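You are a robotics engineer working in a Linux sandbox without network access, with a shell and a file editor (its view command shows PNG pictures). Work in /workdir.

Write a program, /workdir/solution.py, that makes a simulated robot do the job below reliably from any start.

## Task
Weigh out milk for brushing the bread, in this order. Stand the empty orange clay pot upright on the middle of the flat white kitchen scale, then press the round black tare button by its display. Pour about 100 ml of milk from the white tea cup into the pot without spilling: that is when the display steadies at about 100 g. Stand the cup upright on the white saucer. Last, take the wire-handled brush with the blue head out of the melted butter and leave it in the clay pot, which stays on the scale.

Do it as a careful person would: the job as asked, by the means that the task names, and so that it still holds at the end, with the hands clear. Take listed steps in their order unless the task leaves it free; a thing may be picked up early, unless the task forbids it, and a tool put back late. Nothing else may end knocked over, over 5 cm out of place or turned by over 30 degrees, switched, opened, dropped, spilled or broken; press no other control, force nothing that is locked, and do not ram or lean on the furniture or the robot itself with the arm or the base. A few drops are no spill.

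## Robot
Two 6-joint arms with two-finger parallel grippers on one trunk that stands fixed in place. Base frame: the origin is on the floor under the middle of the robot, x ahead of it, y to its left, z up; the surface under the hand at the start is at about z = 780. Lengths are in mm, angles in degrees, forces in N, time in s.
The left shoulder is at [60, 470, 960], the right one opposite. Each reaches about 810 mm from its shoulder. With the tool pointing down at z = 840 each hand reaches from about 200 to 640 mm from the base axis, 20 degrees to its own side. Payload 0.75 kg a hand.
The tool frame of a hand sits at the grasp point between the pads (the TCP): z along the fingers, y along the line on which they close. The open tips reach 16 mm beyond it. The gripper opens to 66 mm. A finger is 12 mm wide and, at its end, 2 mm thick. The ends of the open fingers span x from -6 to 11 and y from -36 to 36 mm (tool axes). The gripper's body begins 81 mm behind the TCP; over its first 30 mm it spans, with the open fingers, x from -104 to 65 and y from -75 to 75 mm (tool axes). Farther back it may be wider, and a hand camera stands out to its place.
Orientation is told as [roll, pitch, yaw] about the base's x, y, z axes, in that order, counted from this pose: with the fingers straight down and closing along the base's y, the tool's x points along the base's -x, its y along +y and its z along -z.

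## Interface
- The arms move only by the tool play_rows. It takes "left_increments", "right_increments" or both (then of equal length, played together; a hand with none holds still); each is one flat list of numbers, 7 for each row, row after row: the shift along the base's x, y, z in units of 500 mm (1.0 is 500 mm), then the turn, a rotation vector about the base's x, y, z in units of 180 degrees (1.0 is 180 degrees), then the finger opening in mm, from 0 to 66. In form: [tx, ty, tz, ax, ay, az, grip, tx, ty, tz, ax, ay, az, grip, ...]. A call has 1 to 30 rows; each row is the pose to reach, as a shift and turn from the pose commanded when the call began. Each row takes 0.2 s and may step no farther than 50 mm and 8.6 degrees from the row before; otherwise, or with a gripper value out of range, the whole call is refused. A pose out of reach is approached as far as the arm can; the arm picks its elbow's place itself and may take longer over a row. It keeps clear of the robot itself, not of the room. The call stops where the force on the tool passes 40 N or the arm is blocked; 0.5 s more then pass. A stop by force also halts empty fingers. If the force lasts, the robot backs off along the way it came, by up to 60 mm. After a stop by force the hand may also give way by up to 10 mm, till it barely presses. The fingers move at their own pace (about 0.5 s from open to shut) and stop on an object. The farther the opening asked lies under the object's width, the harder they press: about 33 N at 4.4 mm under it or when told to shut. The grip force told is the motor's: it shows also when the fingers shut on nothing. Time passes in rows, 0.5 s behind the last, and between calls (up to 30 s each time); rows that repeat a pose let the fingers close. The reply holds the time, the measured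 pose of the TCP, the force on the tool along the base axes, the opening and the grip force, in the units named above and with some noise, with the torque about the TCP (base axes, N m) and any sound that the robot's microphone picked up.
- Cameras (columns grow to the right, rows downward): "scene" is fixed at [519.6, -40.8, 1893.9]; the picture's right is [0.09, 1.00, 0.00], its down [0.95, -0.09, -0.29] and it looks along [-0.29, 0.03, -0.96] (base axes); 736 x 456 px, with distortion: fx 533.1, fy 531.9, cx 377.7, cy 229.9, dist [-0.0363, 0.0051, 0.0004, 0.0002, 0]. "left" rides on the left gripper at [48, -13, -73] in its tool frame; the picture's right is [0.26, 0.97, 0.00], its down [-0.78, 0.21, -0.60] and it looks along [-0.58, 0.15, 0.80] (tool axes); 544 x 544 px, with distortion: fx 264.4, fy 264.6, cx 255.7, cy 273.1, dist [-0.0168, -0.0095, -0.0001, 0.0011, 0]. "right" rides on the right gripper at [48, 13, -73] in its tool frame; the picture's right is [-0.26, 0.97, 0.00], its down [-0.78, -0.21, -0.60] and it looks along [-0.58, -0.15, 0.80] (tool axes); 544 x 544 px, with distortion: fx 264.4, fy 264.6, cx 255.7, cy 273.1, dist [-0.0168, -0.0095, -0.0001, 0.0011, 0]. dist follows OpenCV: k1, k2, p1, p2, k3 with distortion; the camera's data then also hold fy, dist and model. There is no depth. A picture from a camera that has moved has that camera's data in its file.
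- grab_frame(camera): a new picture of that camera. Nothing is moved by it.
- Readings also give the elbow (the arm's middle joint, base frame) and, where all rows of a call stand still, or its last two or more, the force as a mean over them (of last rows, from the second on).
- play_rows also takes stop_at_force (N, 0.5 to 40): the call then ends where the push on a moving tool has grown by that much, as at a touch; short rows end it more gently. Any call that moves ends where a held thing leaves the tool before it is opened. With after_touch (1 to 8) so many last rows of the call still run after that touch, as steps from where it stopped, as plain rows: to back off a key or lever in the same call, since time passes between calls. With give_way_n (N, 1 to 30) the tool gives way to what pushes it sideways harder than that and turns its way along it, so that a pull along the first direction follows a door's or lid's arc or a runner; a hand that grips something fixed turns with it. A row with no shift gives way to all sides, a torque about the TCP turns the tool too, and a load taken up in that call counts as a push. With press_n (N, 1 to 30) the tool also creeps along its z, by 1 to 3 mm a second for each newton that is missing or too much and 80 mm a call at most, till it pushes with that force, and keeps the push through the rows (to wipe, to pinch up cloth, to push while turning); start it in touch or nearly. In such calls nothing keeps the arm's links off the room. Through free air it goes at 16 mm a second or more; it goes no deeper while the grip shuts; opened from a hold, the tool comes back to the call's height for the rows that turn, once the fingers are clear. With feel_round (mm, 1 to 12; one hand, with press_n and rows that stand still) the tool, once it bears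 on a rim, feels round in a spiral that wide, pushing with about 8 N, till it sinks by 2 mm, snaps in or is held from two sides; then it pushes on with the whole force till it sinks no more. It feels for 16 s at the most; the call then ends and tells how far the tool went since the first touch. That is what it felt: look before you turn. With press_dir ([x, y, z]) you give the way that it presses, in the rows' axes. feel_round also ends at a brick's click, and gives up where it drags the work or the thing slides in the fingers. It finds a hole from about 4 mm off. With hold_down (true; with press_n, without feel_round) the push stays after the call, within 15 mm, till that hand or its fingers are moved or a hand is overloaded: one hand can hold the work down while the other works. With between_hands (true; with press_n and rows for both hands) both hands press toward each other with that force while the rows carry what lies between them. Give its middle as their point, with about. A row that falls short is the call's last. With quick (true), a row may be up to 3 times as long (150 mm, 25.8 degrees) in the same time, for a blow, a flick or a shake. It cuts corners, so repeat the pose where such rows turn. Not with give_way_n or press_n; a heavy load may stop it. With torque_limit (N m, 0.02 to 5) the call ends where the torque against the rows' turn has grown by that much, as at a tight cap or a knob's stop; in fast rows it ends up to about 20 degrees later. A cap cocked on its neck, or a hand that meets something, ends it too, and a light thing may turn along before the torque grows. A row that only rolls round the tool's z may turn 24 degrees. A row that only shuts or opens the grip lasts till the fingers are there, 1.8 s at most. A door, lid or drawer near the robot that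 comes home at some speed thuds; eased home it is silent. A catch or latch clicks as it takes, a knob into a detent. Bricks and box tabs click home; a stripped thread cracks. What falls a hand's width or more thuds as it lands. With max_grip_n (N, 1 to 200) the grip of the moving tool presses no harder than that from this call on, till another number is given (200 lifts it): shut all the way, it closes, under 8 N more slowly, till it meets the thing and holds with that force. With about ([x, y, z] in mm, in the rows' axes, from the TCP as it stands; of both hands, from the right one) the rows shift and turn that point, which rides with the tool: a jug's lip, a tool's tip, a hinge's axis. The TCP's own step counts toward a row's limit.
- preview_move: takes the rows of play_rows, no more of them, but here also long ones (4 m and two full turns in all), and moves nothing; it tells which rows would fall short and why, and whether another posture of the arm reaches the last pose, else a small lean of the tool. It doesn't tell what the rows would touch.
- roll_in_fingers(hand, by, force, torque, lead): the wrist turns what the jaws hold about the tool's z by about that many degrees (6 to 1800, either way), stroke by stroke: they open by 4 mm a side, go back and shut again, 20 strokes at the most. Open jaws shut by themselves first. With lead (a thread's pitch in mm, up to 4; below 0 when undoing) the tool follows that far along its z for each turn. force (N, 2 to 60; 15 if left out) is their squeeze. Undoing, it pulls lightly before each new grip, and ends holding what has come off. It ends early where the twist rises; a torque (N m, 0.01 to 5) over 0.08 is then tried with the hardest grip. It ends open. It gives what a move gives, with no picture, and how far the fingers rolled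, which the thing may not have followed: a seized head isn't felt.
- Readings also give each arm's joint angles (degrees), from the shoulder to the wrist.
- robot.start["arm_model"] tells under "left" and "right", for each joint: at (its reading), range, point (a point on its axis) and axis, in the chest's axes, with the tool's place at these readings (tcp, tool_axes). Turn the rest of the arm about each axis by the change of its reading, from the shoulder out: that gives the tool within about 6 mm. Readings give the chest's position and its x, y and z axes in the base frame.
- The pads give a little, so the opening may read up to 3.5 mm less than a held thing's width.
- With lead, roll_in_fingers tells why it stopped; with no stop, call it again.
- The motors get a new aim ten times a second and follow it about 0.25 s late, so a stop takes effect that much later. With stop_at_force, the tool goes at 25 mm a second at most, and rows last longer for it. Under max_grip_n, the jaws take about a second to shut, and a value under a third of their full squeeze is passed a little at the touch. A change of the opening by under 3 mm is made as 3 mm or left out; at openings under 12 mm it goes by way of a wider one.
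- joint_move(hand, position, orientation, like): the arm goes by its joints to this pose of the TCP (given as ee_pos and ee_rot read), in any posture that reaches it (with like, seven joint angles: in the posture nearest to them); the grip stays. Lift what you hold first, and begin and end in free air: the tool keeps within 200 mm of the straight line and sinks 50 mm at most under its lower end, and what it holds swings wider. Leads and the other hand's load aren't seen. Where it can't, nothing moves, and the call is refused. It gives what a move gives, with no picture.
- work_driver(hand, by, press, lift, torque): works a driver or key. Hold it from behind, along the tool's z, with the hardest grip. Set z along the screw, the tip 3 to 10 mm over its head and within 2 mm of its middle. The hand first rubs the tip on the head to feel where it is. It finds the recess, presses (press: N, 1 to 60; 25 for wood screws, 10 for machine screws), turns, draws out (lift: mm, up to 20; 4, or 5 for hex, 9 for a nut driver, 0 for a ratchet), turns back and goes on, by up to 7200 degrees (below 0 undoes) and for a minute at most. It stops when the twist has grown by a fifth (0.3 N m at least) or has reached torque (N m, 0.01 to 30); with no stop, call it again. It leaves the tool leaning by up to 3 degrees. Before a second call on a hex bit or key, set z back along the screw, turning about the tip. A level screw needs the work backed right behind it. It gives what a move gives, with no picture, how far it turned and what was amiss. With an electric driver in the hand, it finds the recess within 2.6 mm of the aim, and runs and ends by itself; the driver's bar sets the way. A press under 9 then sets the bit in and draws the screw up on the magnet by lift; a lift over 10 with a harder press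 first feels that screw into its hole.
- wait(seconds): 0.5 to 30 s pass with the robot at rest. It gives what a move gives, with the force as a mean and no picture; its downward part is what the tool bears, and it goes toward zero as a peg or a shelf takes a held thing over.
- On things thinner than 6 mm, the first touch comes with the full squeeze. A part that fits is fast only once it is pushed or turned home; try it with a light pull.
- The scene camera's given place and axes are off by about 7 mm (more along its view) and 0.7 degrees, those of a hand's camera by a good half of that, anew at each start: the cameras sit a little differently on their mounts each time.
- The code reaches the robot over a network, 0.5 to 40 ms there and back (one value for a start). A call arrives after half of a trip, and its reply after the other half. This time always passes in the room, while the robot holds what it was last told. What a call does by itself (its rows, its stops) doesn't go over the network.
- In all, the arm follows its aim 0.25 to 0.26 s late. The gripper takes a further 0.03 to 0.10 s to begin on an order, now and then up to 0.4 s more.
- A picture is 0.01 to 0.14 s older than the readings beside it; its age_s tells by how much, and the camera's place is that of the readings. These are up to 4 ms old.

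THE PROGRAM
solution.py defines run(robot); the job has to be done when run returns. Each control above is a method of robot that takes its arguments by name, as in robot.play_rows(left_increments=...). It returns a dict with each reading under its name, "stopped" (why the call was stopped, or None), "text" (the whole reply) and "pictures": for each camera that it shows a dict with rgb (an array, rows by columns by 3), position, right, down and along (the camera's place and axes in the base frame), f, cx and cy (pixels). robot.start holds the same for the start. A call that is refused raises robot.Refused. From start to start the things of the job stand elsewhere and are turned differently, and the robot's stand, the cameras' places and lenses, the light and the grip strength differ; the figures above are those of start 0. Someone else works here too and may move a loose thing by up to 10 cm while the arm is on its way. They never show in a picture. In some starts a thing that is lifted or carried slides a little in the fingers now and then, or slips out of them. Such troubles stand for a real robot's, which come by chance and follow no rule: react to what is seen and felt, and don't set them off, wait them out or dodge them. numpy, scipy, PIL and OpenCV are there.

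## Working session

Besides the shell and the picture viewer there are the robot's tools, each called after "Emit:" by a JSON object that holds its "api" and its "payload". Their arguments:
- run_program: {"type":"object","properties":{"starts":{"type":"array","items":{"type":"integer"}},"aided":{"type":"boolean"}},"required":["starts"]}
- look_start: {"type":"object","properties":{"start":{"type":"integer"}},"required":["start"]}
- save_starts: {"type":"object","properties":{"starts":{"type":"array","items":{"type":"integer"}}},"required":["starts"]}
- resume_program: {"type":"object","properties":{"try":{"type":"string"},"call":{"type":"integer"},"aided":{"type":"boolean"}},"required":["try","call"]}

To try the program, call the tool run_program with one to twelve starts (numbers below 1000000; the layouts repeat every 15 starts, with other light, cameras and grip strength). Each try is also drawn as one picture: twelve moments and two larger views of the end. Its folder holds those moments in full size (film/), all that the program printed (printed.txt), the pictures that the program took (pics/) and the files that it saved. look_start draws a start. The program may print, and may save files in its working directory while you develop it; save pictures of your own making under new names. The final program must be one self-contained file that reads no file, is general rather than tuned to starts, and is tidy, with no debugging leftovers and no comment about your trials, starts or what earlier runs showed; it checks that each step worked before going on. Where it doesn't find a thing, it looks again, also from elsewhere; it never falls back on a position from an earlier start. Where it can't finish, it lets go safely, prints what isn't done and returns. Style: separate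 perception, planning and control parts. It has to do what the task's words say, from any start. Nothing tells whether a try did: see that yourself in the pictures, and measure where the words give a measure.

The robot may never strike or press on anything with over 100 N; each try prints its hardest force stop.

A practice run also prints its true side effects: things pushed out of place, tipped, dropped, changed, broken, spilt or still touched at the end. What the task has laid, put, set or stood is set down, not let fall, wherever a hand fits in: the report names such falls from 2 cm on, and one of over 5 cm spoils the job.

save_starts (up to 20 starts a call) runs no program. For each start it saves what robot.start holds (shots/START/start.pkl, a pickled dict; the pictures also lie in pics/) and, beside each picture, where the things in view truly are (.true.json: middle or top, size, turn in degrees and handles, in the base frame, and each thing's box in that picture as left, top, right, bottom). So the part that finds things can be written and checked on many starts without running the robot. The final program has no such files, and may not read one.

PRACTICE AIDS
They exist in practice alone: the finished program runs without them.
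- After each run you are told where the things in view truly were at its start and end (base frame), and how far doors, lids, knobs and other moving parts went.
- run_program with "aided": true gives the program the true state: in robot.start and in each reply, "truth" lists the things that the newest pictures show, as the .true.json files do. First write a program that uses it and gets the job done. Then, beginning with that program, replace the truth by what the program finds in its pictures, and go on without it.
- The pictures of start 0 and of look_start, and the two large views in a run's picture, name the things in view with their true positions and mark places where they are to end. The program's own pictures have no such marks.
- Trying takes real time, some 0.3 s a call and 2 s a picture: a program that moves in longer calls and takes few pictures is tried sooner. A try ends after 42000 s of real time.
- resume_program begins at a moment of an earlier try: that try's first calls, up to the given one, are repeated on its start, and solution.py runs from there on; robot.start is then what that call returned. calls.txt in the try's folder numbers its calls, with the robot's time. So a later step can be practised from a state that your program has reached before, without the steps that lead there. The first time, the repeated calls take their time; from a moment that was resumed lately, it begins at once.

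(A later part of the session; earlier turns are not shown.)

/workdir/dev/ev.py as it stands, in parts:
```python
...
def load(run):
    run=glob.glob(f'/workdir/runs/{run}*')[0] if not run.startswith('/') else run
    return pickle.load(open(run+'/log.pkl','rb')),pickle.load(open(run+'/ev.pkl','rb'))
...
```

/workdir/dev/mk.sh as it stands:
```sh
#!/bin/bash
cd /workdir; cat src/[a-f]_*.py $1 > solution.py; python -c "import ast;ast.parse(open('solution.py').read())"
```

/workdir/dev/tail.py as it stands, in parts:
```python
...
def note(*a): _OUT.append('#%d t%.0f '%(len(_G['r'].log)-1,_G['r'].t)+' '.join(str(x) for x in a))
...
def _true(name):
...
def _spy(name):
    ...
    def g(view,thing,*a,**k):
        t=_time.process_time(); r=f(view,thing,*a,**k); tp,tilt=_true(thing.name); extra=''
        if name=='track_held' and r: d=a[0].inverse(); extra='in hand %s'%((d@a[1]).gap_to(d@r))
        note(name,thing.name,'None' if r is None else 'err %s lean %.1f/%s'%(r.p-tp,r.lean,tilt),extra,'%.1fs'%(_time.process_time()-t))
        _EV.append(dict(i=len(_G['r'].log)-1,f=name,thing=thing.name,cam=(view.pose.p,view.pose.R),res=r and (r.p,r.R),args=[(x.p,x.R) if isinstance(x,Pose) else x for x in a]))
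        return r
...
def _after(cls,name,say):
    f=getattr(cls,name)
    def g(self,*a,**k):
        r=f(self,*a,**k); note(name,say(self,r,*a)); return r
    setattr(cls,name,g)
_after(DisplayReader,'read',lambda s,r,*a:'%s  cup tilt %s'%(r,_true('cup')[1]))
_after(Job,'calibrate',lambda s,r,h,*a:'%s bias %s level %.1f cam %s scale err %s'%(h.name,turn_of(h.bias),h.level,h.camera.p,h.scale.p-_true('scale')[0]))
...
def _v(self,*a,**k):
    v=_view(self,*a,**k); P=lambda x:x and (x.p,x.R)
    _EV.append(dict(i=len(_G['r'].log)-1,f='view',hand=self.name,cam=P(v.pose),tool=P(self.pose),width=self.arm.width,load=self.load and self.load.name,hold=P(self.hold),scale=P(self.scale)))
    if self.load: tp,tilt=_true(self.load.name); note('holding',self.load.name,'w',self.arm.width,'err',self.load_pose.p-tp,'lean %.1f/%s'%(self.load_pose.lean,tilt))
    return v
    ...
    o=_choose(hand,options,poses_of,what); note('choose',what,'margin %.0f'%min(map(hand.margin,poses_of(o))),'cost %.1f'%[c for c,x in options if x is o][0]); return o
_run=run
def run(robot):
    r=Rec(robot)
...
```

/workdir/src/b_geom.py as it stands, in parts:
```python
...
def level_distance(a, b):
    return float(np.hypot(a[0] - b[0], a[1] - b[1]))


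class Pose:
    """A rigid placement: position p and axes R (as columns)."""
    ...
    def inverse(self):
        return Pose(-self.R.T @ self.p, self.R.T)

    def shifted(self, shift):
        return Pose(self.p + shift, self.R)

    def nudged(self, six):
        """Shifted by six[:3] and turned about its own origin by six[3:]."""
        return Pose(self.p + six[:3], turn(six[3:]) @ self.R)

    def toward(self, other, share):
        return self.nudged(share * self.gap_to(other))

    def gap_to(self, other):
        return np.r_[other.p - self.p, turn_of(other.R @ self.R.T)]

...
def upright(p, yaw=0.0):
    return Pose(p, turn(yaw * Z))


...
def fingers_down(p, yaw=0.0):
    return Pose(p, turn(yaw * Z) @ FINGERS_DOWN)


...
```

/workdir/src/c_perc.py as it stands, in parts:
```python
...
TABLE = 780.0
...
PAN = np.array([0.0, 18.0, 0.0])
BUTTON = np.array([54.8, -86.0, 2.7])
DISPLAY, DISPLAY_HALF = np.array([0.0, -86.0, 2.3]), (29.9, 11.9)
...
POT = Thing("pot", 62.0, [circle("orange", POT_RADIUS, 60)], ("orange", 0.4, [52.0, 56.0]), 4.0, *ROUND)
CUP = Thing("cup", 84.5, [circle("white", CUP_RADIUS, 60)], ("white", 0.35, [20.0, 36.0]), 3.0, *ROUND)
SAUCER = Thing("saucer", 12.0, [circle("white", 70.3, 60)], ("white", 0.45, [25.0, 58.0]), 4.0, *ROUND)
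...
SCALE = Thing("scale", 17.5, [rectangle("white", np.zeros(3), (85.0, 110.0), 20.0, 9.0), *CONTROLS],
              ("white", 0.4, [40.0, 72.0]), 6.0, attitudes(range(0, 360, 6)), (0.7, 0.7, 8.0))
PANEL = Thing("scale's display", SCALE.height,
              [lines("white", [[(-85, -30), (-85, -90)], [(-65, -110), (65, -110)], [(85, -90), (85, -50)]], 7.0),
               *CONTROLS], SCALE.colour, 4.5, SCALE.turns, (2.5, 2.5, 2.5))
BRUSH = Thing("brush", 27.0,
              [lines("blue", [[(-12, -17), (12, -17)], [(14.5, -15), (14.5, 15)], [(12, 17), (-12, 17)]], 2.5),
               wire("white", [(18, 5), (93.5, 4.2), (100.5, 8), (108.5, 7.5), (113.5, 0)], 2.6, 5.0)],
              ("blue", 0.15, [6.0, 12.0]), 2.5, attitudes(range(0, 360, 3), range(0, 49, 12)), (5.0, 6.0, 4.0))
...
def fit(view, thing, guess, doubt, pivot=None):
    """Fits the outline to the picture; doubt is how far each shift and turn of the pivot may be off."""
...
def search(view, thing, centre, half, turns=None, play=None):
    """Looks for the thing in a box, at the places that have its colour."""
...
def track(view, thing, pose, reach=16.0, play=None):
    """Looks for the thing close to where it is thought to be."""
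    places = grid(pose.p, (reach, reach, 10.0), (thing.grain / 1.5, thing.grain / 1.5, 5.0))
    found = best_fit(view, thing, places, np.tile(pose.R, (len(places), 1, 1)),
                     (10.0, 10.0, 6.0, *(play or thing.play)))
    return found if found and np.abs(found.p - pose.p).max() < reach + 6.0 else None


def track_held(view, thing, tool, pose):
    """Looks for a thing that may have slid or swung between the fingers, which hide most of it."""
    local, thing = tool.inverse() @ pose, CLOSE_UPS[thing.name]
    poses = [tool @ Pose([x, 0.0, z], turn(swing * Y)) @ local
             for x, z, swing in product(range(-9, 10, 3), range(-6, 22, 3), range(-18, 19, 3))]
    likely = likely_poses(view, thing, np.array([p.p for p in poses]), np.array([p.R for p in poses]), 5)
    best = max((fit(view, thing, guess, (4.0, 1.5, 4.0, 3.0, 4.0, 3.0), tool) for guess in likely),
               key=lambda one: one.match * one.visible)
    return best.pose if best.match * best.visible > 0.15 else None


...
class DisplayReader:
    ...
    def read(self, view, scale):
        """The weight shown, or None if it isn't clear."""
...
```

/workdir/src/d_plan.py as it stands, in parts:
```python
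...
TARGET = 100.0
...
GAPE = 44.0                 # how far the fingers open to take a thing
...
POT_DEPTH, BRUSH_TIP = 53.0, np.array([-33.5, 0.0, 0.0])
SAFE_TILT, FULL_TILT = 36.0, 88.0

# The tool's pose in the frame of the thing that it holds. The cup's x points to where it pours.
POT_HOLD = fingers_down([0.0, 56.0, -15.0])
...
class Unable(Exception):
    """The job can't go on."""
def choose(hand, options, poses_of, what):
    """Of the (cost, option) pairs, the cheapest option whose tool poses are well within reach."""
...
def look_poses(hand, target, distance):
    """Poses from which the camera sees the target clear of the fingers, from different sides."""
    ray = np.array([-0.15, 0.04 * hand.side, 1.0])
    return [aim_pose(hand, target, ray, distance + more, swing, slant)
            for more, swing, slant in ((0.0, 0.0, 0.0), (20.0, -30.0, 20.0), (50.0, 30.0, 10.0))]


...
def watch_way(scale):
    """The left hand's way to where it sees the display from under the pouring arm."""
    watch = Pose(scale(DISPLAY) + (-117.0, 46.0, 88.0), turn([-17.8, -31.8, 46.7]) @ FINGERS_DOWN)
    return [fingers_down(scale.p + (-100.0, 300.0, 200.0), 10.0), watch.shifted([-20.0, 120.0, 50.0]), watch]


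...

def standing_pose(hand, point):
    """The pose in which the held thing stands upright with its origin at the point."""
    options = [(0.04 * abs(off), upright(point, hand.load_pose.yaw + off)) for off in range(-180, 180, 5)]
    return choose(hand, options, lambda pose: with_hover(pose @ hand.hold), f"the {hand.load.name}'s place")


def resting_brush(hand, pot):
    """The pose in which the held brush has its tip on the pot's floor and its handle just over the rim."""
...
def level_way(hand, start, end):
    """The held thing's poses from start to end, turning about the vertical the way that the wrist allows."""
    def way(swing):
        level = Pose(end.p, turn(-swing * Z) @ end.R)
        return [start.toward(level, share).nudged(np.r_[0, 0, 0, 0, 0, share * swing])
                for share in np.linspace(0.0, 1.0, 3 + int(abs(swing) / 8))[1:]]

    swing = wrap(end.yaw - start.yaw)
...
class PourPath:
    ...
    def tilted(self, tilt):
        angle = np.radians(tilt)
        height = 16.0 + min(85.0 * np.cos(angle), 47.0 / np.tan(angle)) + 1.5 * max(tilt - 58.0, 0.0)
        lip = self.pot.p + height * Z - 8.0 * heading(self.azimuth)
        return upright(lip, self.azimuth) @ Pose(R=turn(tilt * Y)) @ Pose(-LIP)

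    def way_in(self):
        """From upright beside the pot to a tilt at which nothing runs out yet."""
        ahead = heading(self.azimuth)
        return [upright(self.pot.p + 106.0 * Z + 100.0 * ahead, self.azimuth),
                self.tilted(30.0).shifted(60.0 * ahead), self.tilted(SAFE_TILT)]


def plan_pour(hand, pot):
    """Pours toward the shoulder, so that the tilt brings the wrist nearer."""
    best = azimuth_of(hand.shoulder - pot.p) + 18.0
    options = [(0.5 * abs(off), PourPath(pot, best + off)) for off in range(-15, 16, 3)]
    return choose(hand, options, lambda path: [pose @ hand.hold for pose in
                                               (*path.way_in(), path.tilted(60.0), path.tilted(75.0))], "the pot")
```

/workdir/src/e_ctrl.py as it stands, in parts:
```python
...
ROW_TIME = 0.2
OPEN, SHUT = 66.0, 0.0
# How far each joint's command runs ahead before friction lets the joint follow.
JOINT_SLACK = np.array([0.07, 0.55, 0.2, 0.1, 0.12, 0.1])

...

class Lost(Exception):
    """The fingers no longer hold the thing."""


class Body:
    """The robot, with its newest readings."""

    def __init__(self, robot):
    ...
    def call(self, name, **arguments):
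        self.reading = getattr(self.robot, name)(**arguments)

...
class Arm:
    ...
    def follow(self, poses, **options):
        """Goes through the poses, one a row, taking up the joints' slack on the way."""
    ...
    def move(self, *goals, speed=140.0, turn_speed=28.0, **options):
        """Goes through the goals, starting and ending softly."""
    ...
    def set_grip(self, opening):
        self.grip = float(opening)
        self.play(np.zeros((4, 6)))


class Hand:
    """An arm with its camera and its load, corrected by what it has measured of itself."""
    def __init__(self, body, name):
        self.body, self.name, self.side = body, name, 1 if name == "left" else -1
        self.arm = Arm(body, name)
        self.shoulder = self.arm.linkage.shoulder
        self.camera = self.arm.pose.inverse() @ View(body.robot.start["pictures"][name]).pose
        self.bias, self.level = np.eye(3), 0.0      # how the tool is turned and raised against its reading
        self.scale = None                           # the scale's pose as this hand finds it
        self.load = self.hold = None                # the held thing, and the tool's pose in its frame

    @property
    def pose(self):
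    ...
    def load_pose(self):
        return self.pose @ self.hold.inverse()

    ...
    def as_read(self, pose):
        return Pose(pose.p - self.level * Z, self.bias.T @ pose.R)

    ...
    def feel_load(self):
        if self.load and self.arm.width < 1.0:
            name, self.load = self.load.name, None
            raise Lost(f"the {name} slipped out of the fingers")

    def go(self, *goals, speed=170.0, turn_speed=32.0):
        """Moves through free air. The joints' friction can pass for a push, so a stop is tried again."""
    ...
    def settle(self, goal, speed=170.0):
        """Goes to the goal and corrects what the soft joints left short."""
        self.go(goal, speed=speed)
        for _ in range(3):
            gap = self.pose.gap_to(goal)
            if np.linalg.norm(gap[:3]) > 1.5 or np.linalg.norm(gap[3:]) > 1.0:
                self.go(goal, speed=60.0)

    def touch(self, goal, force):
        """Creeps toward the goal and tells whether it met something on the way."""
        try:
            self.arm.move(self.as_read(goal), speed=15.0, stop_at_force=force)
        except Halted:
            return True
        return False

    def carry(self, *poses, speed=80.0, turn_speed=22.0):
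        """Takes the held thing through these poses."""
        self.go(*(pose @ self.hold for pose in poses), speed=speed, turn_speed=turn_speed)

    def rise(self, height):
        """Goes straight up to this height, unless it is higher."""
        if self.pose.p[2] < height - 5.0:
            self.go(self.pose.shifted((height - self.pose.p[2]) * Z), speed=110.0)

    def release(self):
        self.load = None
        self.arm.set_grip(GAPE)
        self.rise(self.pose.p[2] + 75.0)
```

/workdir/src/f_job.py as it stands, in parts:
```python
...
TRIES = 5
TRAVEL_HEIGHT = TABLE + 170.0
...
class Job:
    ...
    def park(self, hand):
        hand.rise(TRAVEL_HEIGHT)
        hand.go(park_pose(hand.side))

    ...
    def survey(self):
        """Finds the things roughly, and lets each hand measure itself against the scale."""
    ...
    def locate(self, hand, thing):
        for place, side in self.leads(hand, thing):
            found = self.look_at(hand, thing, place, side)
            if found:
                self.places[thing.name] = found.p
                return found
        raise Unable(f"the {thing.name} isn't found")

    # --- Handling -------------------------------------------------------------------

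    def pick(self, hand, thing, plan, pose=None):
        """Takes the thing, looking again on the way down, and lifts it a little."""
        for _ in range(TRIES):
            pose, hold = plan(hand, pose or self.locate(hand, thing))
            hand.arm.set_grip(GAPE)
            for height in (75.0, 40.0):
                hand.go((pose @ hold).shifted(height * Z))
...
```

View /workdir/view/a.png

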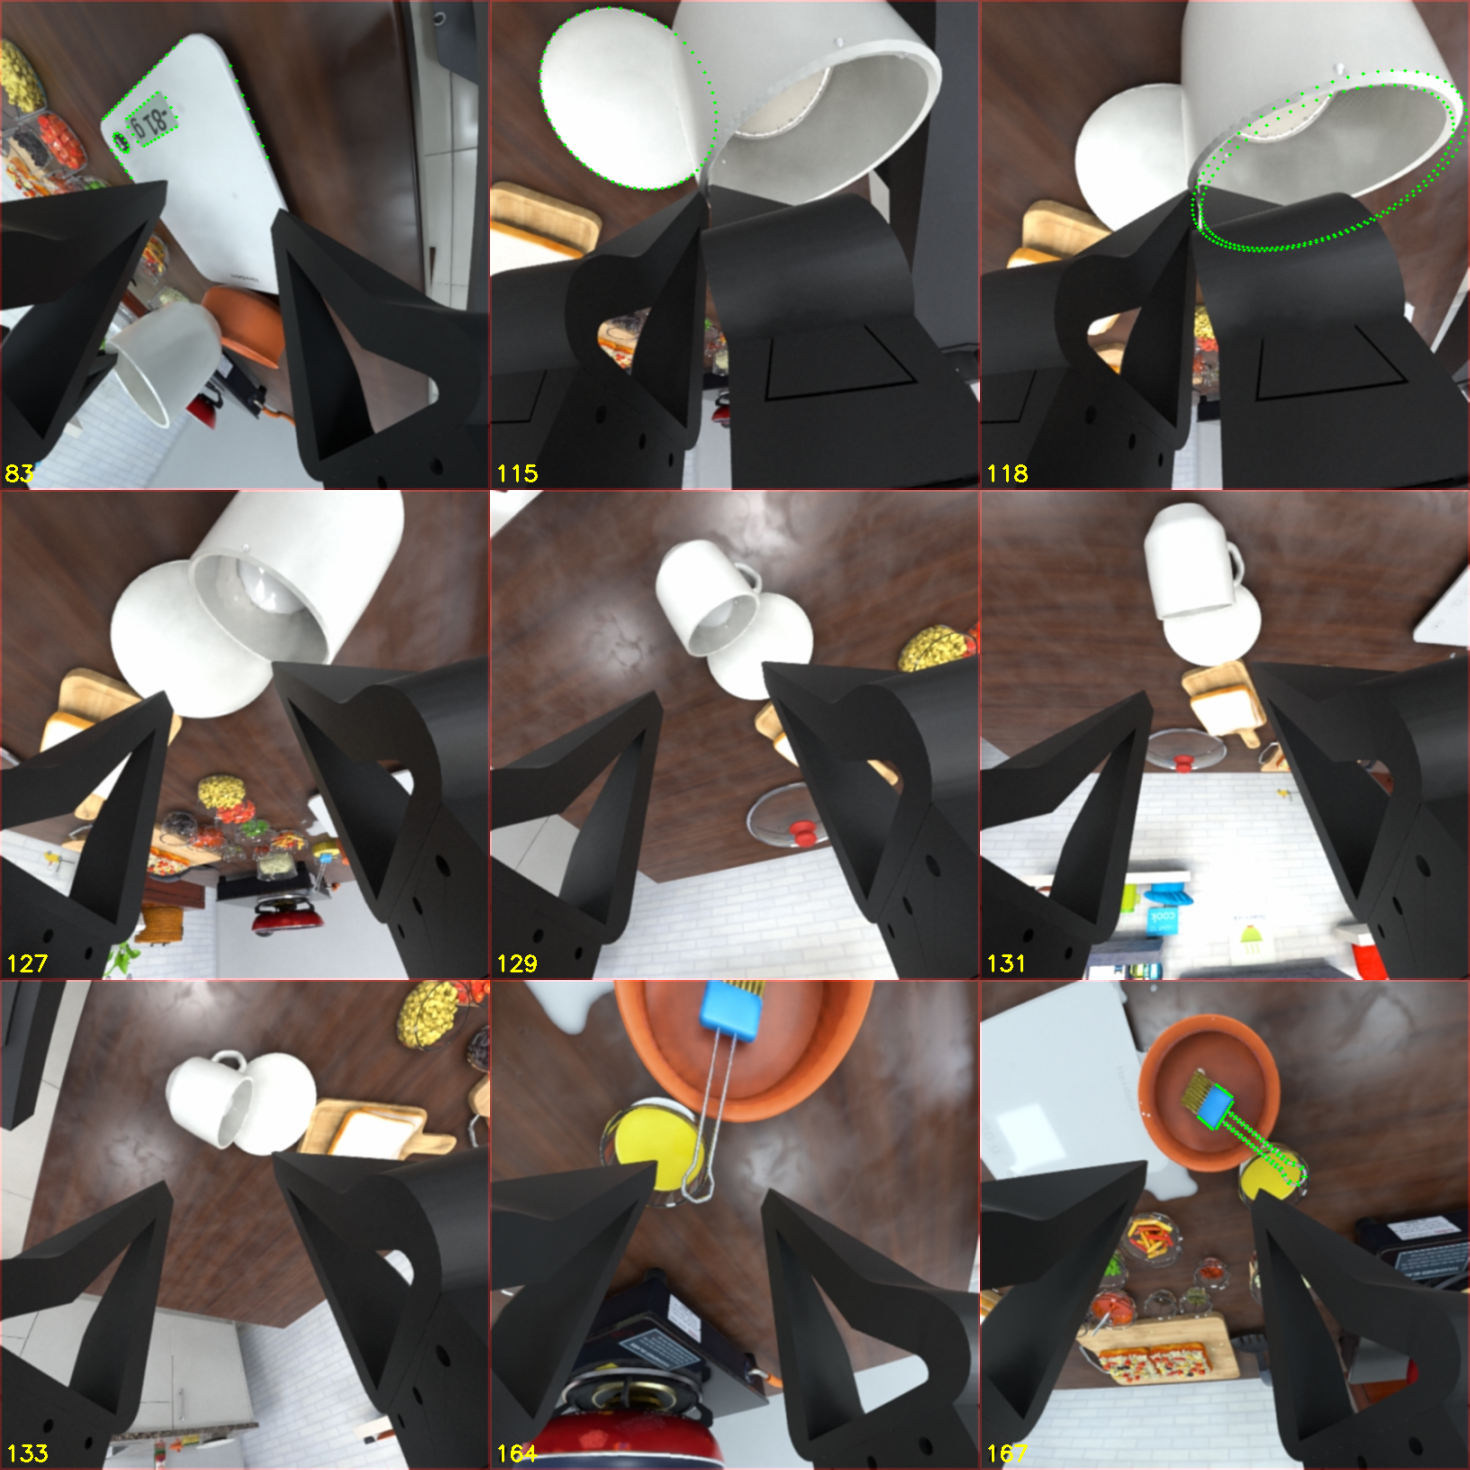

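```bash
cd /workdir; python - <<'E'
import re
p='src/e_ctrl.py'; s=open(p).read()
s=s.replace('''class Lost(Exception):
    """The fingers no longer hold the thing."""
''','''class Lost(Exception):
    """The fingers no longer hold the thing."""


class Slid(Exception):
    """The thing has slid so far in the fingers that it should be taken anew."""
''')
s=s.replace('''        self.load = self.hold = None                # the held thing, and the tool's pose in its frame
''','''        self.load = self.hold = None                # the held thing, and the tool's pose in its frame
        self.source = self.first_hold = None        # where that thing stood, and the hold when it was taken
''')
a=s.index('    def touch(self, goal, force):')
s=s[:a]+'''    def touch(self, goal, force):
        """Creeps toward the goal and tells whether it met something on the way."""
        try:
            self.arm.move(self.as_read(goal), speed=15.0, stop_at_force=force)
        except Halted:
            self.feel_load()
            return True
        return False

    def rise(self, height):
        """Goes straight up to this height, unless it is higher."""
        if self.pose.p[2] < height - 5.0:
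            self.go(self.pose.shifted((height - self.pose.p[2]) * Z), speed=110.0)

    def take(self, thing, pose):
        """Shuts the fingers on the thing and tells whether they hold it."""
        self.arm.set_grip(SHUT)
        if 1.5 < self.arm.width < 15.0:
            self.load, self.source, self.hold = thing, pose, pose.inverse() @ self.pose
            self.check_load()
            self.first_hold = self.hold
        return self.load is not None

    def check_load(self):
        """Measures how the thing now sits between the fingers."""
        pose = track_held(self.view(whole=True), self.load, self.pose, self.load_pose)
        if pose:
            self.hold = pose.inverse() @ self.pose

    def insist_on_hold(self):
        if np.linalg.norm(self.hold.p - self.first_hold.p) > SLIDE_LIMIT:
            raise Slid(f"the {self.load.name} slid in the fingers")

    def carry(self, *poses, speed=80.0, turn_speed=22.0):
        """Takes the held thing through these poses, and checks how it sits afterward."""
        self.go(*(pose @ self.hold for pose in poses), speed=speed, turn_speed=turn_speed)
        self.check_load()

    def release(self):
        self.load = None
        self.arm.set_grip(GAPE)
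        self.rise(self.pose.p[2] + 75.0)
'''
s=s.replace('''OPEN, SHUT = 66.0, 0.0
''','''OPEN, SHUT = 66.0, 0.0
SLIDE_LIMIT = 11.0
''')
open(p,'w').write(s)

p='src/d_plan.py'; s=open(p).read()
s=s.replace('''        return [start.toward(level, share).nudged(np.r_[0, 0, 0, 0, 0, share * swing])
                for share in np.linspace(0.0, 1.0, 3 + int(abs(swing) / 8))[1:]]
''','''        count = 2 + int(max(abs(swing) / 12.0, level_distance(start.p, end.p) / 30.0))
        return [start.toward(level, share).nudged(np.r_[0, 0, 0, 0, 0, share * swing])
                for share in np.linspace(0.0, 1.0, count)[1:]]
''')
s=s.replace("height = 16.0 + min(","height = 22.0 + min(").replace("self.pot.p + 106.0 * Z + 100.0 * ahead","self.pot.p + 108.0 * Z + 112.0 * ahead")
s+='''

def tilt_to_go(weight):
    """How much farther a steady pour has to tilt when the display shows this weight."""
    return (TARGET - weight - DISPLAY_LAG) / GRAMS_PER_DEGREE
'''
s=s.replace('''SAFE_TILT, FULL_TILT = 36.0, 88.0
''','''SAFE_TILT, FULL_TILT = 36.0, 88.0
GRAMS_PER_DEGREE, DISPLAY_LAG = 5.0, 10.0
''')
open(p,'w').write(s)

p='src/c_perc.py'; s=open(p).read()
s=s.replace("range(-6, 22, 3), range(-18, 19, 3)","range(-6, 34, 3), range(-12, 13, 4)")
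open(p,'w').write(s)

p='src/f_job.py'; s=open(p).read()
a=s.index('    # --- Handling ---')
s=s[:a]+'''    def read_scale(self, hand):
        """The weight on the display, or None if it can't be read from any side."""
        hand.rise(TRAVEL_HEIGHT)
        for pose in look_poses(hand, hand.scale(DISPLAY), 230.0)[::-1]:
            hand.go(pose)
            view = hand.view()
            panel = track(view, PANEL, hand.scale, 24.0)
            weight = panel and self.reader.read(view, panel)
            if weight is not None:
                return weight
        return None

    # --- Handling -------------------------------------------------------------------

    def pick(self, hand, thing, plan, pose=None):
        """Takes the thing, looking again on the way down, and lifts it a little."""
        for _ in range(TRIES):
            pose, hold = plan(hand, pose or self.locate(hand, thing))
            hand.arm.set_grip(GAPE)
            for height in (75.0, 40.0):
                hand.go((pose @ hold).shifted(height * Z))
                pose = track(hand.view(), thing, pose)
                if not pose:
                    break
            else:
                hand.settle(pose @ hold, speed=50.0)
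                if hand.take(thing, pose):
                    return hand.carry(hand.load_pose.shifted(22.0 * Z), speed=40.0)
                hand.release()
            pose = None
        raise Unable(f"the {thing.name} can't be taken")

    def raise_load(self, hand, height):
        """Takes the held thing straight up or down till its origin is at this height."""
        for _ in range(TRIES):
            gap = height - hand.load_pose.p[2]
            if abs(gap) < 7.0:
                break
            hand.carry(hand.load_pose.shifted(np.clip(gap, -90.0, 90.0) * Z), speed=60.0)

    def transfer(self, hand, goal, height):
        """Carries the held thing, with its origin at this height, to above the goal, in short legs."""
        self.raise_load(hand, height)
        way = level_way(hand, *(Pose([*pose.p[:2], height], pose.R) for pose in (hand.load_pose, goal)))
        for leg in np.array_split(np.array(way, object), np.ceil(len(way) / 4)):
            hand.carry(*leg)

    def set_down(self, hand, goal):
        """Lowers the held thing till it stands, and lets go."""
        hand.settle(goal.shifted(22.0 * Z) @ hand.hold, speed=60.0)
        hand.carry(goal.shifted(14.0 * Z), speed=30.0)
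        hand.touch(goal.shifted(-15.0 * Z) @ hand.hold, 6.0)
        self.places[hand.load.name] = hand.load_pose.p
        hand.release()

    def put_back(self, hand):
        """Sets the held thing down where it was taken."""
        if level_distance(hand.load_pose.p, hand.source.p) > 20.0:
            self.transfer(hand, hand.source, max(hand.load_pose.p[2], hand.source.p[2] + 40.0))
        self.set_down(hand, hand.source)

    # --- Pouring --------------------------------------------------------------------

    def watch_weight(self):
        """The weight that the left hand sees from its place by the display, or None."""
        for _ in range(3):
            view = self.left.view()
            self.panel = fit(view, PANEL, self.panel, (3.0, 3.0, 3.0, 1.0, 1.0, 1.0)).pose
            weight = self.reader.read(view, self.panel)
            if weight is not None:
                return weight
        return None

    def steady_weight(self):
        weight = self.watch_weight()
        for _ in range(TRIES):
            self.body.call("wait", seconds=1.0)
            before, weight = weight, self.watch_weight()
            if weight is not None and weight == before:
                return weight
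        return None

    def pour_briskly(self, path):
        """Tilts on while the display is short of the target, then tilts back at once."""
        hand, tilt, step = self.right, SAFE_TILT, 6.0

        def tilts(start, end, pace):
            return np.linspace(start, end, int(np.ceil(abs(end - start) / pace)) + 1)[1:]

        def play(*runs):
            hand.arm.follow([hand.as_read(path.tilted(t) @ hand.hold) for t in np.concatenate(runs)])

        rest = FULL_TILT
        while rest > step + 1.0:
            play(tilts(tilt, tilt + step, 2.0))
            tilt, weight = tilt + step, self.watch_weight()
            rest = 0.0 if weight is None else np.clip(tilt_to_go(weight), 0.0, FULL_TILT - tilt)
        play(tilts(tilt, tilt + rest, 2.0), [tilt + rest] * 2, tilts(tilt + rest, SAFE_TILT, 4.0))

    # --- The steps: each call makes one attempt and tells whether the step is done ----

    def stand_pot_on_scale(self):
        hand = self.left
        pot, middle = self.locate(hand, POT), hand.scale(PAN) + POT.height * Z
        if level_distance(pot.p, middle) < 12.0:
            self.park(hand)
            return True
        self.pick(hand, POT, pot_grasp, pot)
        self.raise_load(hand, middle[2] + 26.0)
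        hand.insist_on_hold()
        goal = standing_pose(hand, middle)
        self.transfer(hand, goal, middle[2] + 26.0)
        self.set_down(hand, goal)
        return False

    def tare(self):
        hand = self.right
        press = button_press(hand, hand.scale(BUTTON))
        hand.rise(TRAVEL_HEIGHT)
        hand.go(press.shifted([-25.0, 0.0, 100.0]))
        panel = track(hand.view(), PANEL, hand.scale, 24.0)
        if not panel:
            return False
        press = button_press(hand, panel(BUTTON))
        hand.arm.set_grip(SHUT)
        hand.settle(press.shifted(18.0 * Z), speed=80.0)
        hand.go(press.shifted(8.0 * Z), speed=30.0)
        hand.touch(press.shifted(-12.0 * Z), 10.0)
        hand.rise(TRAVEL_HEIGHT)
        hand.arm.set_grip(GAPE)
        return self.read_scale(hand) in (-1, 0, 1)

    def pour_milk(self):
        hand = self.right
        pot = upright(np.r_[self.locate(hand, POT).p[:2], TABLE + SCALE.height + POT.height])
        self.pick(hand, CUP, cup_grasp)
        hand.insist_on_hold()
        path = plan_pour(hand, pot)
        beside, *over = path.way_in()
        self.raise_load(hand, beside.p[2])
        hand.insist_on_hold()
        self.transfer(hand, beside, beside.p[2])
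        hand.insist_on_hold()
        hand.carry(over[0], speed=50.0, turn_speed=12.0)
        hand.carry(over[1], speed=50.0, turn_speed=12.0)
        hand.settle(over[1] @ hand.hold, speed=50.0)
        way = watch_way(self.left.scale)
        self.left.go(*way)
        self.panel = track(self.left.view(), PANEL, self.left.scale, 40.0)
        weight = self.panel and self.steady_weight()
        hand.check_load()
        if weight is not None and weight > -3:
            self.pour_briskly(path)
            weight = self.steady_weight()
        self.left.go(*way[-2::-1])
        self.park(self.left)
        hand.check_load()
        hand.carry(over[0], beside, speed=60.0, turn_speed=15.0)
        print("poured", weight)
        return True

    def stand_cup_on_saucer(self):
        hand = self.right
        goal = standing_pose(hand, np.r_[self.places["saucer"][:2], TABLE + 4.0 + CUP.height])
        aside = goal @ Pose([0.0, -110.0, 0.0])
        self.transfer(hand, aside, hand.load_pose.p[2])
        saucer = search(hand.view(), SAUCER, np.r_[goal.p[:2], TABLE + SAUCER.height], (140.0, 140.0, 10.0))
        if saucer:
            goal = standing_pose(hand, np.r_[saucer.p[:2], goal.p[2]])
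        self.transfer(hand, goal, goal.p[2] + 40.0)
        self.set_down(hand, goal)
        hand.view()
        for pose in look_poses(hand, goal.p, 250.0):
            hand.go(pose)
            hand.view()
        self.park(hand)
        return True

    def leave_brush_in_pot(self):
        hand = self.left
        pot = self.locate(hand, POT)
        self.pick(hand, BRUSH, brush_grasp)
        goal = resting_brush(hand, pot)
        self.transfer(hand, goal, goal.p[2] + 75.0)
        hand.settle(goal.shifted(15.0 * Z) @ hand.hold, speed=50.0)
        hand.carry(goal, speed=30.0)
        self.places["brush"] = hand.load_pose.p
        hand.release()
        hand.view()
        self.locate(hand, BRUSH)
        self.read_scale(hand)
        self.park(hand)
        return True

    def do(self, hand, step):
        """Repeats a step till it is done, taking anew what slides far or slips out."""
        for _ in range(TRIES + 2):
            try:
                try:
                    if step():
                        return
                except Slid as trouble:
                    print(trouble)
                    self.put_back(hand)
            except Lost as trouble:
                print(trouble)
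                hand.release()
        raise Unable("it went wrong too often")


def run(robot):
    job = Job(robot)
    job.survey()
    job.do(job.left, job.stand_pot_on_scale)
    job.do(job.right, job.tare)
    job.do(job.right, job.pour_milk)
    job.do(job.right, job.stand_cup_on_saucer)
    job.do(job.left, job.leave_brush_in_pot)
'''
open(p,'w').write(s)

p='src/d_plan.py'; s=open(p).read()
s=s.replace('''def standing_pose(hand, point):''','''def button_press(hand, button):
    """The pose in which the shut fingertips touch the button."""
    options = [(0.05 * abs(yaw - 30), fingers_down(button + 16.0 * Z, yaw)) for yaw in range(-30, 61, 10)]
    return choose(hand, options, with_hover, "the tare button")


def standing_pose(hand, point):''')
open(p,'w').write(s)

p='dev/tail.py'; s=open(p).read()
s=s.replace('''_run=run
''','''_NAME={'pot':'clay pot','cup':'tea cup','brush':'basting brush'}
def _in_tool(h): return h.pose.inverse()(_G['r'].truth[_NAME[h.load.name]]['centre'])
_check=Hand.check_load
def _c(self):
    aided=bool(_G['r'].truth)
    if aided and getattr(self,'_src',None) is not self.source: self._src,self._h0,self._t0=self.source,self.hold,_in_tool(self)
    _check(self)
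    if aided:
        d=_in_tool(self)-self._t0; _EV.append(dict(i=len(_G['r'].log)-1,f='slide',d=d,h0=(self._h0.p,self._h0.R)))
        note('slide',self.load.name,'true',d,'seen',self._h0.inverse().gap_to(self.hold.inverse()))
        if TRUTH_HOLD: self.hold=self._h0.inverse().shifted(d*[1,0,1] if np.linalg.norm(d*[1,0,1])>4 else 0).inverse()
Hand.check_load=_c
TRUTH_HOLD=True
_run=run
''')
s=s.replace('''_after(DisplayReader,'read',lambda s,r,*a:'%s  cup tilt %s'%(r,_true('cup')[1]))''','''_after(DisplayReader,'read',lambda s,r,*a:'%s  cup tilt %s read tilt %s'%(r,_true('cup')[1],_G['job'].right.load and '%.1f'%_G['job'].right.load_pose.lean))
_init=Job.__init__
def _i(self,r): _G['job']=self; _init(self,r)
Job.__init__=_i''')
s=s.replace("note(name,thing.name,'None'","name=='track_held' or note(name,thing.name,'None'")
s=s.replace("    if self.load: tp,tilt=_true(self.load.name); note('holding',self.load.name,'w',self.arm.width,'err',self.load_pose.p-tp,'lean %.1f/%s'%(self.load_pose.lean,tilt))","    if self.load: tp,tilt=_true(self.load.name); _G['h']='w %s err %s lean %.1f/%s z %.0f'%(self.arm.width,self.load_pose.p-tp,self.load_pose.lean,tilt,tp[2])")
s=s.replace("self.hold.inverse()))\n        if TRUTH","self.hold.inverse()),_G['h'])\n        if TRUTH")
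open(p,'w').write(s)
E
dev/mk.sh dev/tail.py; cd dev; python k1.py | cut -c1-220
```

```text
(np.float64(305.8520393915985), np.float64(300.00173332832594), np.float64(199.81025999682797)) [ 48.3 -12.8 -72.1]
 0 [360.0   0.0] fing  14 13 watch 16 pot [272.0 298.0] 23 28 dy   0 cup h 195 12 way 15 24 pour -104 41 27 24 17 18 10 sau 37 dy   0 brush lean  0 24 y  54 l 36 23 13
 1 [360.0   0.0] fing  14 13 watch 16 pot [261.0 225.0] 28 28 dy   0 cup h 175 16 way 15 28 pour -104 41 27 24 17 18 10 sau 29 dy   0 brush lean  0 24 y  54 l 36 23 13
 2 [360.0   0.0] fing  15 12 watch 16 pot [299.0 198.0] 31 28 dy   0 cup h 200 34 way  5 41 pour -104 41 27 24 17 18 10 sau 37 dy   0 brush lean  0 24 y  54 l 36 23 13
 3 [360.0 -50.0] fing  12 26 watch 10 pot [300.0 185.0] 31 20 dy   0 cup h 200 39 way  8 43 pour -106 49 24 20 20 14  7 sau 38 dy   0 brush lean  0 20 y  94 l 36 17 12
 4 [360.0   0.0] fing  14 13 watch 16 pot [344.0 230.0] 32 28 dy   0 cup h 200 33 way  9 41 pour -104 41 27 24 17 18 10 sau 29 dy   0 brush lean  0 24 y  54 l 36 23 13
 5 [360.0   0.0] fing  14 13 watch 16 pot [301.0 193.0] 31 28 dy   0 cup h 200 36 way  9 41 pour -104 41 27 24 17 18 10 sau 29 dy   0 brush lean  0 24 y  54 l 36 23 13
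 6 [360.0 -50.0] fing  12 26 watch 10 pot [307.0 181.0] 32 20 dy   0 cup h 185 30 way  8 42 pour -106 49 24 20 20 14  7 sau 37 dy   0 brush lean  0 20 y  94 l 36 17 12
 7 [360.0 -50.0] fing  12 26 watch 10 pot [276.0 179.0] 31 20 dy   0 cup h 200 26 way  7 45 pour -106 49 24 20 20 14  7 sau 37 dy   0 brush lean  0 20 y  94 l 36 17 12
 8 [410.0   0.0] fing  13 11 watch 22 pot [346.0 249.0] 31 23 dy   0 cup h 200 26 way  7 24 pour -108 32 30 16 16 21 12 sau 39 dy   0 brush lean 20 19 y  51 l 37 21 13
 9 [410.0 -50.0] fing  11 12 watch  6 pot [343.0 259.0] 30  9 dy   0 cup h 200 35 way  9 43 pour -111 43 26 22 18 17  9 sau 34 dy   0 brush lean 30 13 y  58 l 41 17  7
10 [360.0   0.0] fing  14 13 watch 16 pot [262.0 251.0] 27 28 dy   0 cup h 200 18 way 15 30 pour -104 41 27 24 17 18 10 sau 31 dy   0 brush lean  0 24 y  54 l 36 23 13
11 [360.0 -50.0] fing  12 26 watch 10 pot [340.0 267.0] 30 20 dy   0 cup h 200 34 way  9 47 pour -106 49 24 20 20 14  7 sau 37 dy   0 brush lean  0 20 y  94 l 36 17 12
12 [360.0 -50.0] fing  12 26 watch 10 pot [276.0 223.0] 28 20 dy   0 cup h 220 12 way 11 24 pour -106 49 24 20 20 14  7 sau 38 dy   0 brush lean  0 20 y  94 l 36 17 12
13 [360.0  50.0] fing  29 11 watch 14 pot [302.0 316.0] 26 35 dy   0 cup h 185 13 way 15 25 pour -104 28 28 11 12 19 10 sau 30 dy   0 brush lean  0 27 y  44 l 36 29 24
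14 [360.0  50.0] fing  29 11 watch 14 pot [274.0 259.0] 27 35 dy   0 cup h 200 36 way  4 27 pour -104 27 28 11 12 19 10 sau 32 dy   0 brush lean  0 27 y  44 l 36 29 24
```

Emit:
{"api": "run_program", "payload": {"starts": [0,1,2,3,4,5], "aided": true}}

```text
start 0: the program ran to its end; ended at 300 s after 185 calls; force stops 0; side effects: none; picture: runs/015_start0/film.png
truly, at the start (base frame, mm): clay pot middle [272.0, 298.0, 812.0], turned -71.0 degrees; kitchen scale pan top [360.0, 18.0, 798.0], turned 0.0 degrees; kitchen scale tare button middle [415.0, -86.0, 799.0], slid to -0.0 (shut 0.0, open 2.0); tea cup middle [322.0, -221.0, 823.0], turned -83.0 degrees; saucer top [377.0, -440.0, 784.0], turned 20.0 degrees; basting brush middle [509.0, 250.0, 831.0], turned 44.0 degrees; kitchen scale middle [360.0, 0.0, 789.0], turned 0.0 degrees; melted butter bowl middle [480.0, 220.0, 802.0], turned -90.0 degrees; bell pepper strip middle [504.0, 58.0, 811.0], turned 83.0 degrees; bell pepper strip middle [513.0, 36.0, 805.0], turned -47.0 degrees; bell pepper strip middle [511.0, 63.0, 803.0], turned -111.0 degrees; bell pepper strip middle [512.0, 75.0, 808.0], turned 56.0 degrees; bell pepper strip middle [518.0, 57.0, 805.0], turned 66.0 degrees; bell pepper strip middle [521.0, 46.0, 800.0], turned 109.0 degrees; bell pepper strip middle [532.0, 62.0, 809.0], turned -106.0 degrees; bell pepper strip middle [536.0, 42.0, 801.0], turned 20.0 degrees
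truly, at the end (base frame, mm): clay pot middle [358.0, 16.0, 830.0], turned -71.0 degrees; kitchen scale pan top [360.0, 18.0, 798.0], turned 0.0 degrees; kitchen scale tare button middle [415.0, -86.0, 799.0], slid to -0.0 (shut 0.0, open 2.0); tea cup middle [381.0, -419.0, 827.0], turned 77.0 degrees; saucer top [377.0, -440.0, 784.0], turned 20.0 degrees; basting brush middle [375.0, 47.0, 849.0], turned 64.0 degrees; saucer middle [377.0, -440.0, 788.0], turned 20.0 degrees
truly, parts that move: kitchen scale tare button slides from 0 (shut) to 2 (open) mm: -0 at the start, -0 to 2 on the way, -0 at the end
poured 93

start 1: the program ran to its end; ended at 324 s after 192 calls; force stops 1, the hardest at 40 N; side effects: none; picture: runs/015_start1/film.png
truly, at the start (base frame, mm): clay pot middle [261.0, 225.0, 812.0], turned -33.0 degrees; kitchen scale pan top [360.0, 18.0, 798.0], turned 0.0 degrees; kitchen scale tare button middle [415.0, -86.0, 799.0], slid to -0.0 (shut 0.0, open 2.0); tea cup middle [385.0, -204.0, 823.0], turned -106.0 degrees; saucer top [268.0, -375.0, 784.0], turned 179.0 degrees; basting brush middle [509.0, 250.0, 831.0], turned 44.0 degrees; kitchen scale middle [360.0, 0.0, 789.0], turned 0.0 degrees; melted butter bowl middle [480.0, 220.0, 802.0], turned -90.0 degrees; bell pepper strip middle [504.0, 58.0, 811.0], turned 83.0 degrees; bell pepper strip middle [513.0, 36.0, 805.0], turned -47.0 degrees; bell pepper strip middle [512.0, 75.0, 808.0], turned 56.0 degrees; bell pepper strip middle [518.0, 57.0, 805.0], turned 66.0 degrees; bell pepper strip middle [521.0, 46.0, 800.0], turned 109.0 degrees; bell pepper strip middle [532.0, 62.0, 809.0], turned -106.0 degrees; bell pepper strip middle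 [536.0, 42.0, 801.0], turned 20.0 degrees; bell pepper strip middle [537.0, 51.0, 804.0], turned -173.0 degrees
truly, at the end (base frame, mm): clay pot middle [359.0, 13.0, 830.0], turned -35.0 degrees; kitchen scale pan top [360.0, 18.0, 798.0], turned 0.0 degrees; kitchen scale tare button middle [415.0, -86.0, 799.0], slid to -0.0 (shut 0.0, open 2.0); tea cup middle [274.0, -367.0, 827.0], turned 77.0 degrees; saucer top [268.0, -375.0, 784.0], turned 179.0 degrees; basting brush middle [379.0, 42.0, 850.0], turned 66.0 degrees; saucer middle [268.0, -375.0, 788.0], turned 179.0 degrees
truly, parts that move: kitchen scale tare button slides from 0 (shut) to 2 (open) mm: -0 at the start, -0 to 2 on the way, -0 at the end
poured 90

start 2: the program ran to its end; ended at 289 s after 179 calls; force stops 0; side effects: none; picture: runs/015_start2/film.png
truly, at the start (base frame, mm): clay pot middle [299.0, 198.0, 812.0], turned 174.0 degrees; kitchen scale pan top [360.0, 18.0, 798.0], turned 0.0 degrees; kitchen scale tare button middle [415.0, -86.0, 799.0], slid to -0.0 (shut 0.0, open 2.0); tea cup middle [351.0, -190.0, 823.0], turned 150.0 degrees; saucer top [393.0, -371.0, 784.0], turned 108.0 degrees; basting brush middle [509.0, 250.0, 831.0], turned 44.0 degrees; kitchen scale middle [360.0, 0.0, 789.0], turned 0.0 degrees; bell pepper strip middle [504.0, 58.0, 811.0], turned 83.0 degrees; melted butter bowl middle [480.0, 220.0, 802.0], turned -90.0 degrees; bell pepper strip middle [512.0, 75.0, 808.0], turned 56.0 degrees; bell pepper strip middle [511.0, 63.0, 803.0], turned -111.0 degrees; bell pepper strip middle [518.0, 57.0, 805.0], turned 66.0 degrees; bell pepper strip middle [513.0, 36.0, 805.0], turned -47.0 degrees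; bell pepper strip middle [532.0, 62.0, 809.0], turned -106.0 degrees; bell pepper strip middle [521.0, 46.0, 800.0], turned 109.0 degrees; bell pepper strip middle [539.0, 75.0, 804.0], turned -176.0 degrees
truly, at the end (base frame, mm): clay pot middle [364.0, 20.0, 830.0], turned 180.0 degrees; kitchen scale pan top [360.0, 18.0, 798.0], turned 0.0 degrees; kitchen scale tare button middle [415.0, -86.0, 799.0], slid to -0.0 (shut 0.0, open 2.0); tea cup middle [397.0, -350.0, 827.0], turned 93.0 degrees; saucer top [393.0, -371.0, 784.0], turned 108.0 degrees; basting brush middle [383.0, 48.0, 849.0], turned 55.0 degrees; saucer middle [393.0, -371.0, 788.0], turned 108.0 degrees
truly, parts that move: kitchen scale tare button slides from 0 (shut) to 2 (open) mm: -0 at the start, -0 to -0 on the way, -0 at the end
poured 87

start 3: the program ran to its end; ended at 317 s after 184 calls; force stops 0; side effects: none; picture: runs/015_start3/film.png
truly, at the start (base frame, mm): clay pot middle [300.0, 185.0, 812.0], turned 29.0 degrees; kitchen scale pan top [360.0, -32.0, 798.0], turned 0.0 degrees; kitchen scale tare button middle [415.0, -136.0, 799.0], slid to -0.0 (shut 0.0, open 2.0); tea cup middle [279.0, -240.0, 823.0], turned -174.0 degrees; saucer top [383.0, -470.0, 784.0], turned 91.0 degrees; basting brush middle [509.0, 200.0, 831.0], turned 44.0 degrees; kitchen scale middle [360.0, -50.0, 789.0], turned 0.0 degrees; melted butter bowl middle [480.0, 170.0, 802.0], turned -90.0 degrees; bell pepper strip middle [504.0, 8.0, 811.0], turned 83.0 degrees; bell pepper strip middle [512.0, 25.0, 808.0], turned 56.0 degrees; bell pepper strip middle [511.0, 13.0, 803.0], turned -111.0 degrees; bell pepper strip middle [518.0, 8.0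, 805.0], turned 66.0 degrees; bell pepper strip middle [513.0, -14.0, 805.0], turned -47.0 degrees; bell pepper strip middle [532.0, 12.0, 809.0], turned -106.0 degrees; bell pepper strip middle [521.0, -4.0, 800.0], turned 109.0 degrees; bell pepper strip middle [539.0, 25.0, 804.0], turned -176.0 degrees
truly, at the end (base frame, mm): clay pot middle [362.0, -27.0, 830.0], turned 31.0 degrees; kitchen scale pan top [360.0, -32.0, 798.0], turned 0.0 degrees; kitchen scale tare button middle [415.0, -136.0, 799.0], slid to -0.0 (shut 0.0, open 2.0); tea cup middle [389.0, -453.0, 827.0], turned 94.0 degrees; saucer top [383.0, -470.0, 784.0], turned 91.0 degrees; basting brush middle [359.0, 6.0, 849.0], turned 105.0 degrees; saucer middle [383.0, -470.0, 788.0], turned 91.0 degrees; frying pan middle [764.0, 476.0, 929.0], turned 46.0 degrees; gas stove middle [723.0, 432.0, 833.0], turned -90.0 degrees; melted butter bowl middle [480.0, 170.0, 802.0], turned -90.0 degrees; gas hose middle [559.0, 802.0, 727.0]; grated cheese bowl middle [632.0, 180.0, 807.0], turned -90.0 degrees; bread slice middle [626.0, -426.0, 813.0]
truly, parts that move: kitchen scale tare button slides from 0 (shut) to 2 (open) mm: -0 at the start, -0 to 1.4 on the way, -0 at the end
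poured 88
Traceback (most recent call last):
  File "solution.py", line 1321, in run
    try: _run(r)
         ~~~~^^^
  File "solution.py", line 1238, in run
    job.do(job.left, job.leave_brush_in_pot)
    ~~~~~~^^^^^^^^^^^^^^^^^^^^^^^^^^^^^^^^^^
  File "solution.py", line 1220, in do
    if step():
       ~~~~^^
  File "solution.py", line 1210, in leave_brush_in_pot
    self.locate(hand, BRUSH)
    ~~~~~~~~~~~^^^^^^^^^^^^^
  File "solution.py", line 1019, in locate
    raise Unable(f"the {thing.name} isn't found")
<run_path>.Unable: the brush isn't found

start 4: the program ran to its end; ended at 291 s after 187 calls; force stops 2, the hardest at 40 N; side effects: none; picture: runs/015_start4/film.png
truly, at the start (base frame, mm): clay pot middle [344.0, 230.0, 812.0], turned 173.0 degrees; kitchen scale pan top [360.0, 18.0, 798.0], turned 0.0 degrees; kitchen scale tare button middle [415.0, -86.0, 799.0], slid to -0.0 (shut 0.0, open 2.0); tea cup middle [266.0, -193.0, 823.0], turned -3.0 degrees; saucer top [265.0, -472.0, 784.0], turned 21.0 degrees; basting brush middle [509.0, 250.0, 831.0], turned 44.0 degrees; kitchen scale middle [360.0, 0.0, 789.0], turned 0.0 degrees; melted butter bowl middle [480.0, 220.0, 802.0], turned -90.0 degrees; bell pepper strip middle [504.0, 58.0, 811.0], turned 83.0 degrees; bell pepper strip middle [512.0, 75.0, 808.0], turned 56.0 degrees; bell pepper strip middle [518.0, 57.0, 805.0], turned 66.0 degrees; bell pepper strip middle [532.0, 62.0, 809.0], turned -106.0 degrees; bell pepper strip middle [513.0, 36.0, 805.0], turned -47.0 degrees; bell pepper strip middle [539.0, 75.0, 804.0], turned -176.0 degrees; bell pepper strip middle [548.0, 54.0, 809.0], turned -63.0 degrees; bell pepper bowl middle [535.0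, 54.0, 799.0], turned -90.0 degrees
truly, at the end (base frame, mm): clay pot middle [363.0, 11.0, 830.0], turned 173.0 degrees; kitchen scale pan top [360.0, 18.0, 798.0], turned 0.0 degrees; kitchen scale tare button middle [415.0, -86.0, 799.0], slid to -0.0 (shut 0.0, open 2.0); tea cup middle [284.0, -439.0, 830.0], turned 73.0 degrees; saucer top [264.0, -467.0, 784.0], turned 32.0 degrees; basting brush middle [383.0, 40.0, 849.0], turned 66.0 degrees; saucer middle [264.0, -467.0, 788.0], turned 32.0 degrees
truly, parts that move: kitchen scale tare button slides from 0 (shut) to 2 (open) mm: -0 at the start, -0 to 2 on the way, -0 at the end
poured 92

start 5: the program ran to its end; ended at 369 s after 196 calls; force stops 6, the hardest at 40 N; side effects: spilled 10 ml or g; something was spilt; picture: runs/015_start5/film.png
truly, at the start (base frame, mm): clay pot middle [301.0, 193.0, 812.0], turned -90.0 degrees; kitchen scale pan top [360.0, 18.0, 798.0], turned 0.0 degrees; kitchen scale tare button middle [415.0, -86.0, 799.0], slid to -0.0 (shut 0.0, open 2.0); tea cup middle [394.0, -197.0, 823.0], turned -5.0 degrees; saucer top [264.0, -372.0, 784.0], turned 8.0 degrees; basting brush middle [509.0, 250.0, 831.0], turned 44.0 degrees; kitchen scale middle [360.0, 0.0, 789.0], turned 0.0 degrees; melted butter bowl middle [480.0, 220.0, 802.0], turned -90.0 degrees; bell pepper strip middle [504.0, 58.0, 811.0], turned 83.0 degrees; bell pepper strip middle [512.0, 75.0, 808.0], turned 56.0 degrees; bell pepper strip middle [518.0, 57.0, 805.0], turned 66.0 degrees; bell pepper strip middle [532.0, 62.0, 809.0], turned -106.0 degrees; bell pepper strip middle [513.0, 36.0, 805.0], turned -47.0 degrees; bell pepper strip middle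 [539.0, 75.0, 804.0], turned -176.0 degrees; bell pepper strip middle [521.0, 46.0, 800.0], turned 109.0 degrees; parsley sprig middle [555.0, -57.0, 796.0], turned -53.0 degrees
truly, at the end (base frame, mm): clay pot middle [356.0, 15.0, 830.0], turned -93.0 degrees; kitchen scale pan top [360.0, 18.0, 798.0], turned 0.0 degrees; kitchen scale tare button middle [415.0, -86.0, 799.0], slid to -0.0 (shut 0.0, open 2.0); tea cup middle [264.0, -350.0, 827.0], turned 103.0 degrees; saucer top [264.0, -372.0, 784.0], turned 8.0 degrees; basting brush middle [377.0, 41.0, 849.0], turned 63.0 degrees; saucer middle [264.0, -372.0, 788.0], turned 8.0 degrees
truly, parts that move: kitchen scale tare button slides from 0 (shut) to 2 (open) mm: -0 at the start, -0 to 2 on the way, -0 at the end
poured 85
```

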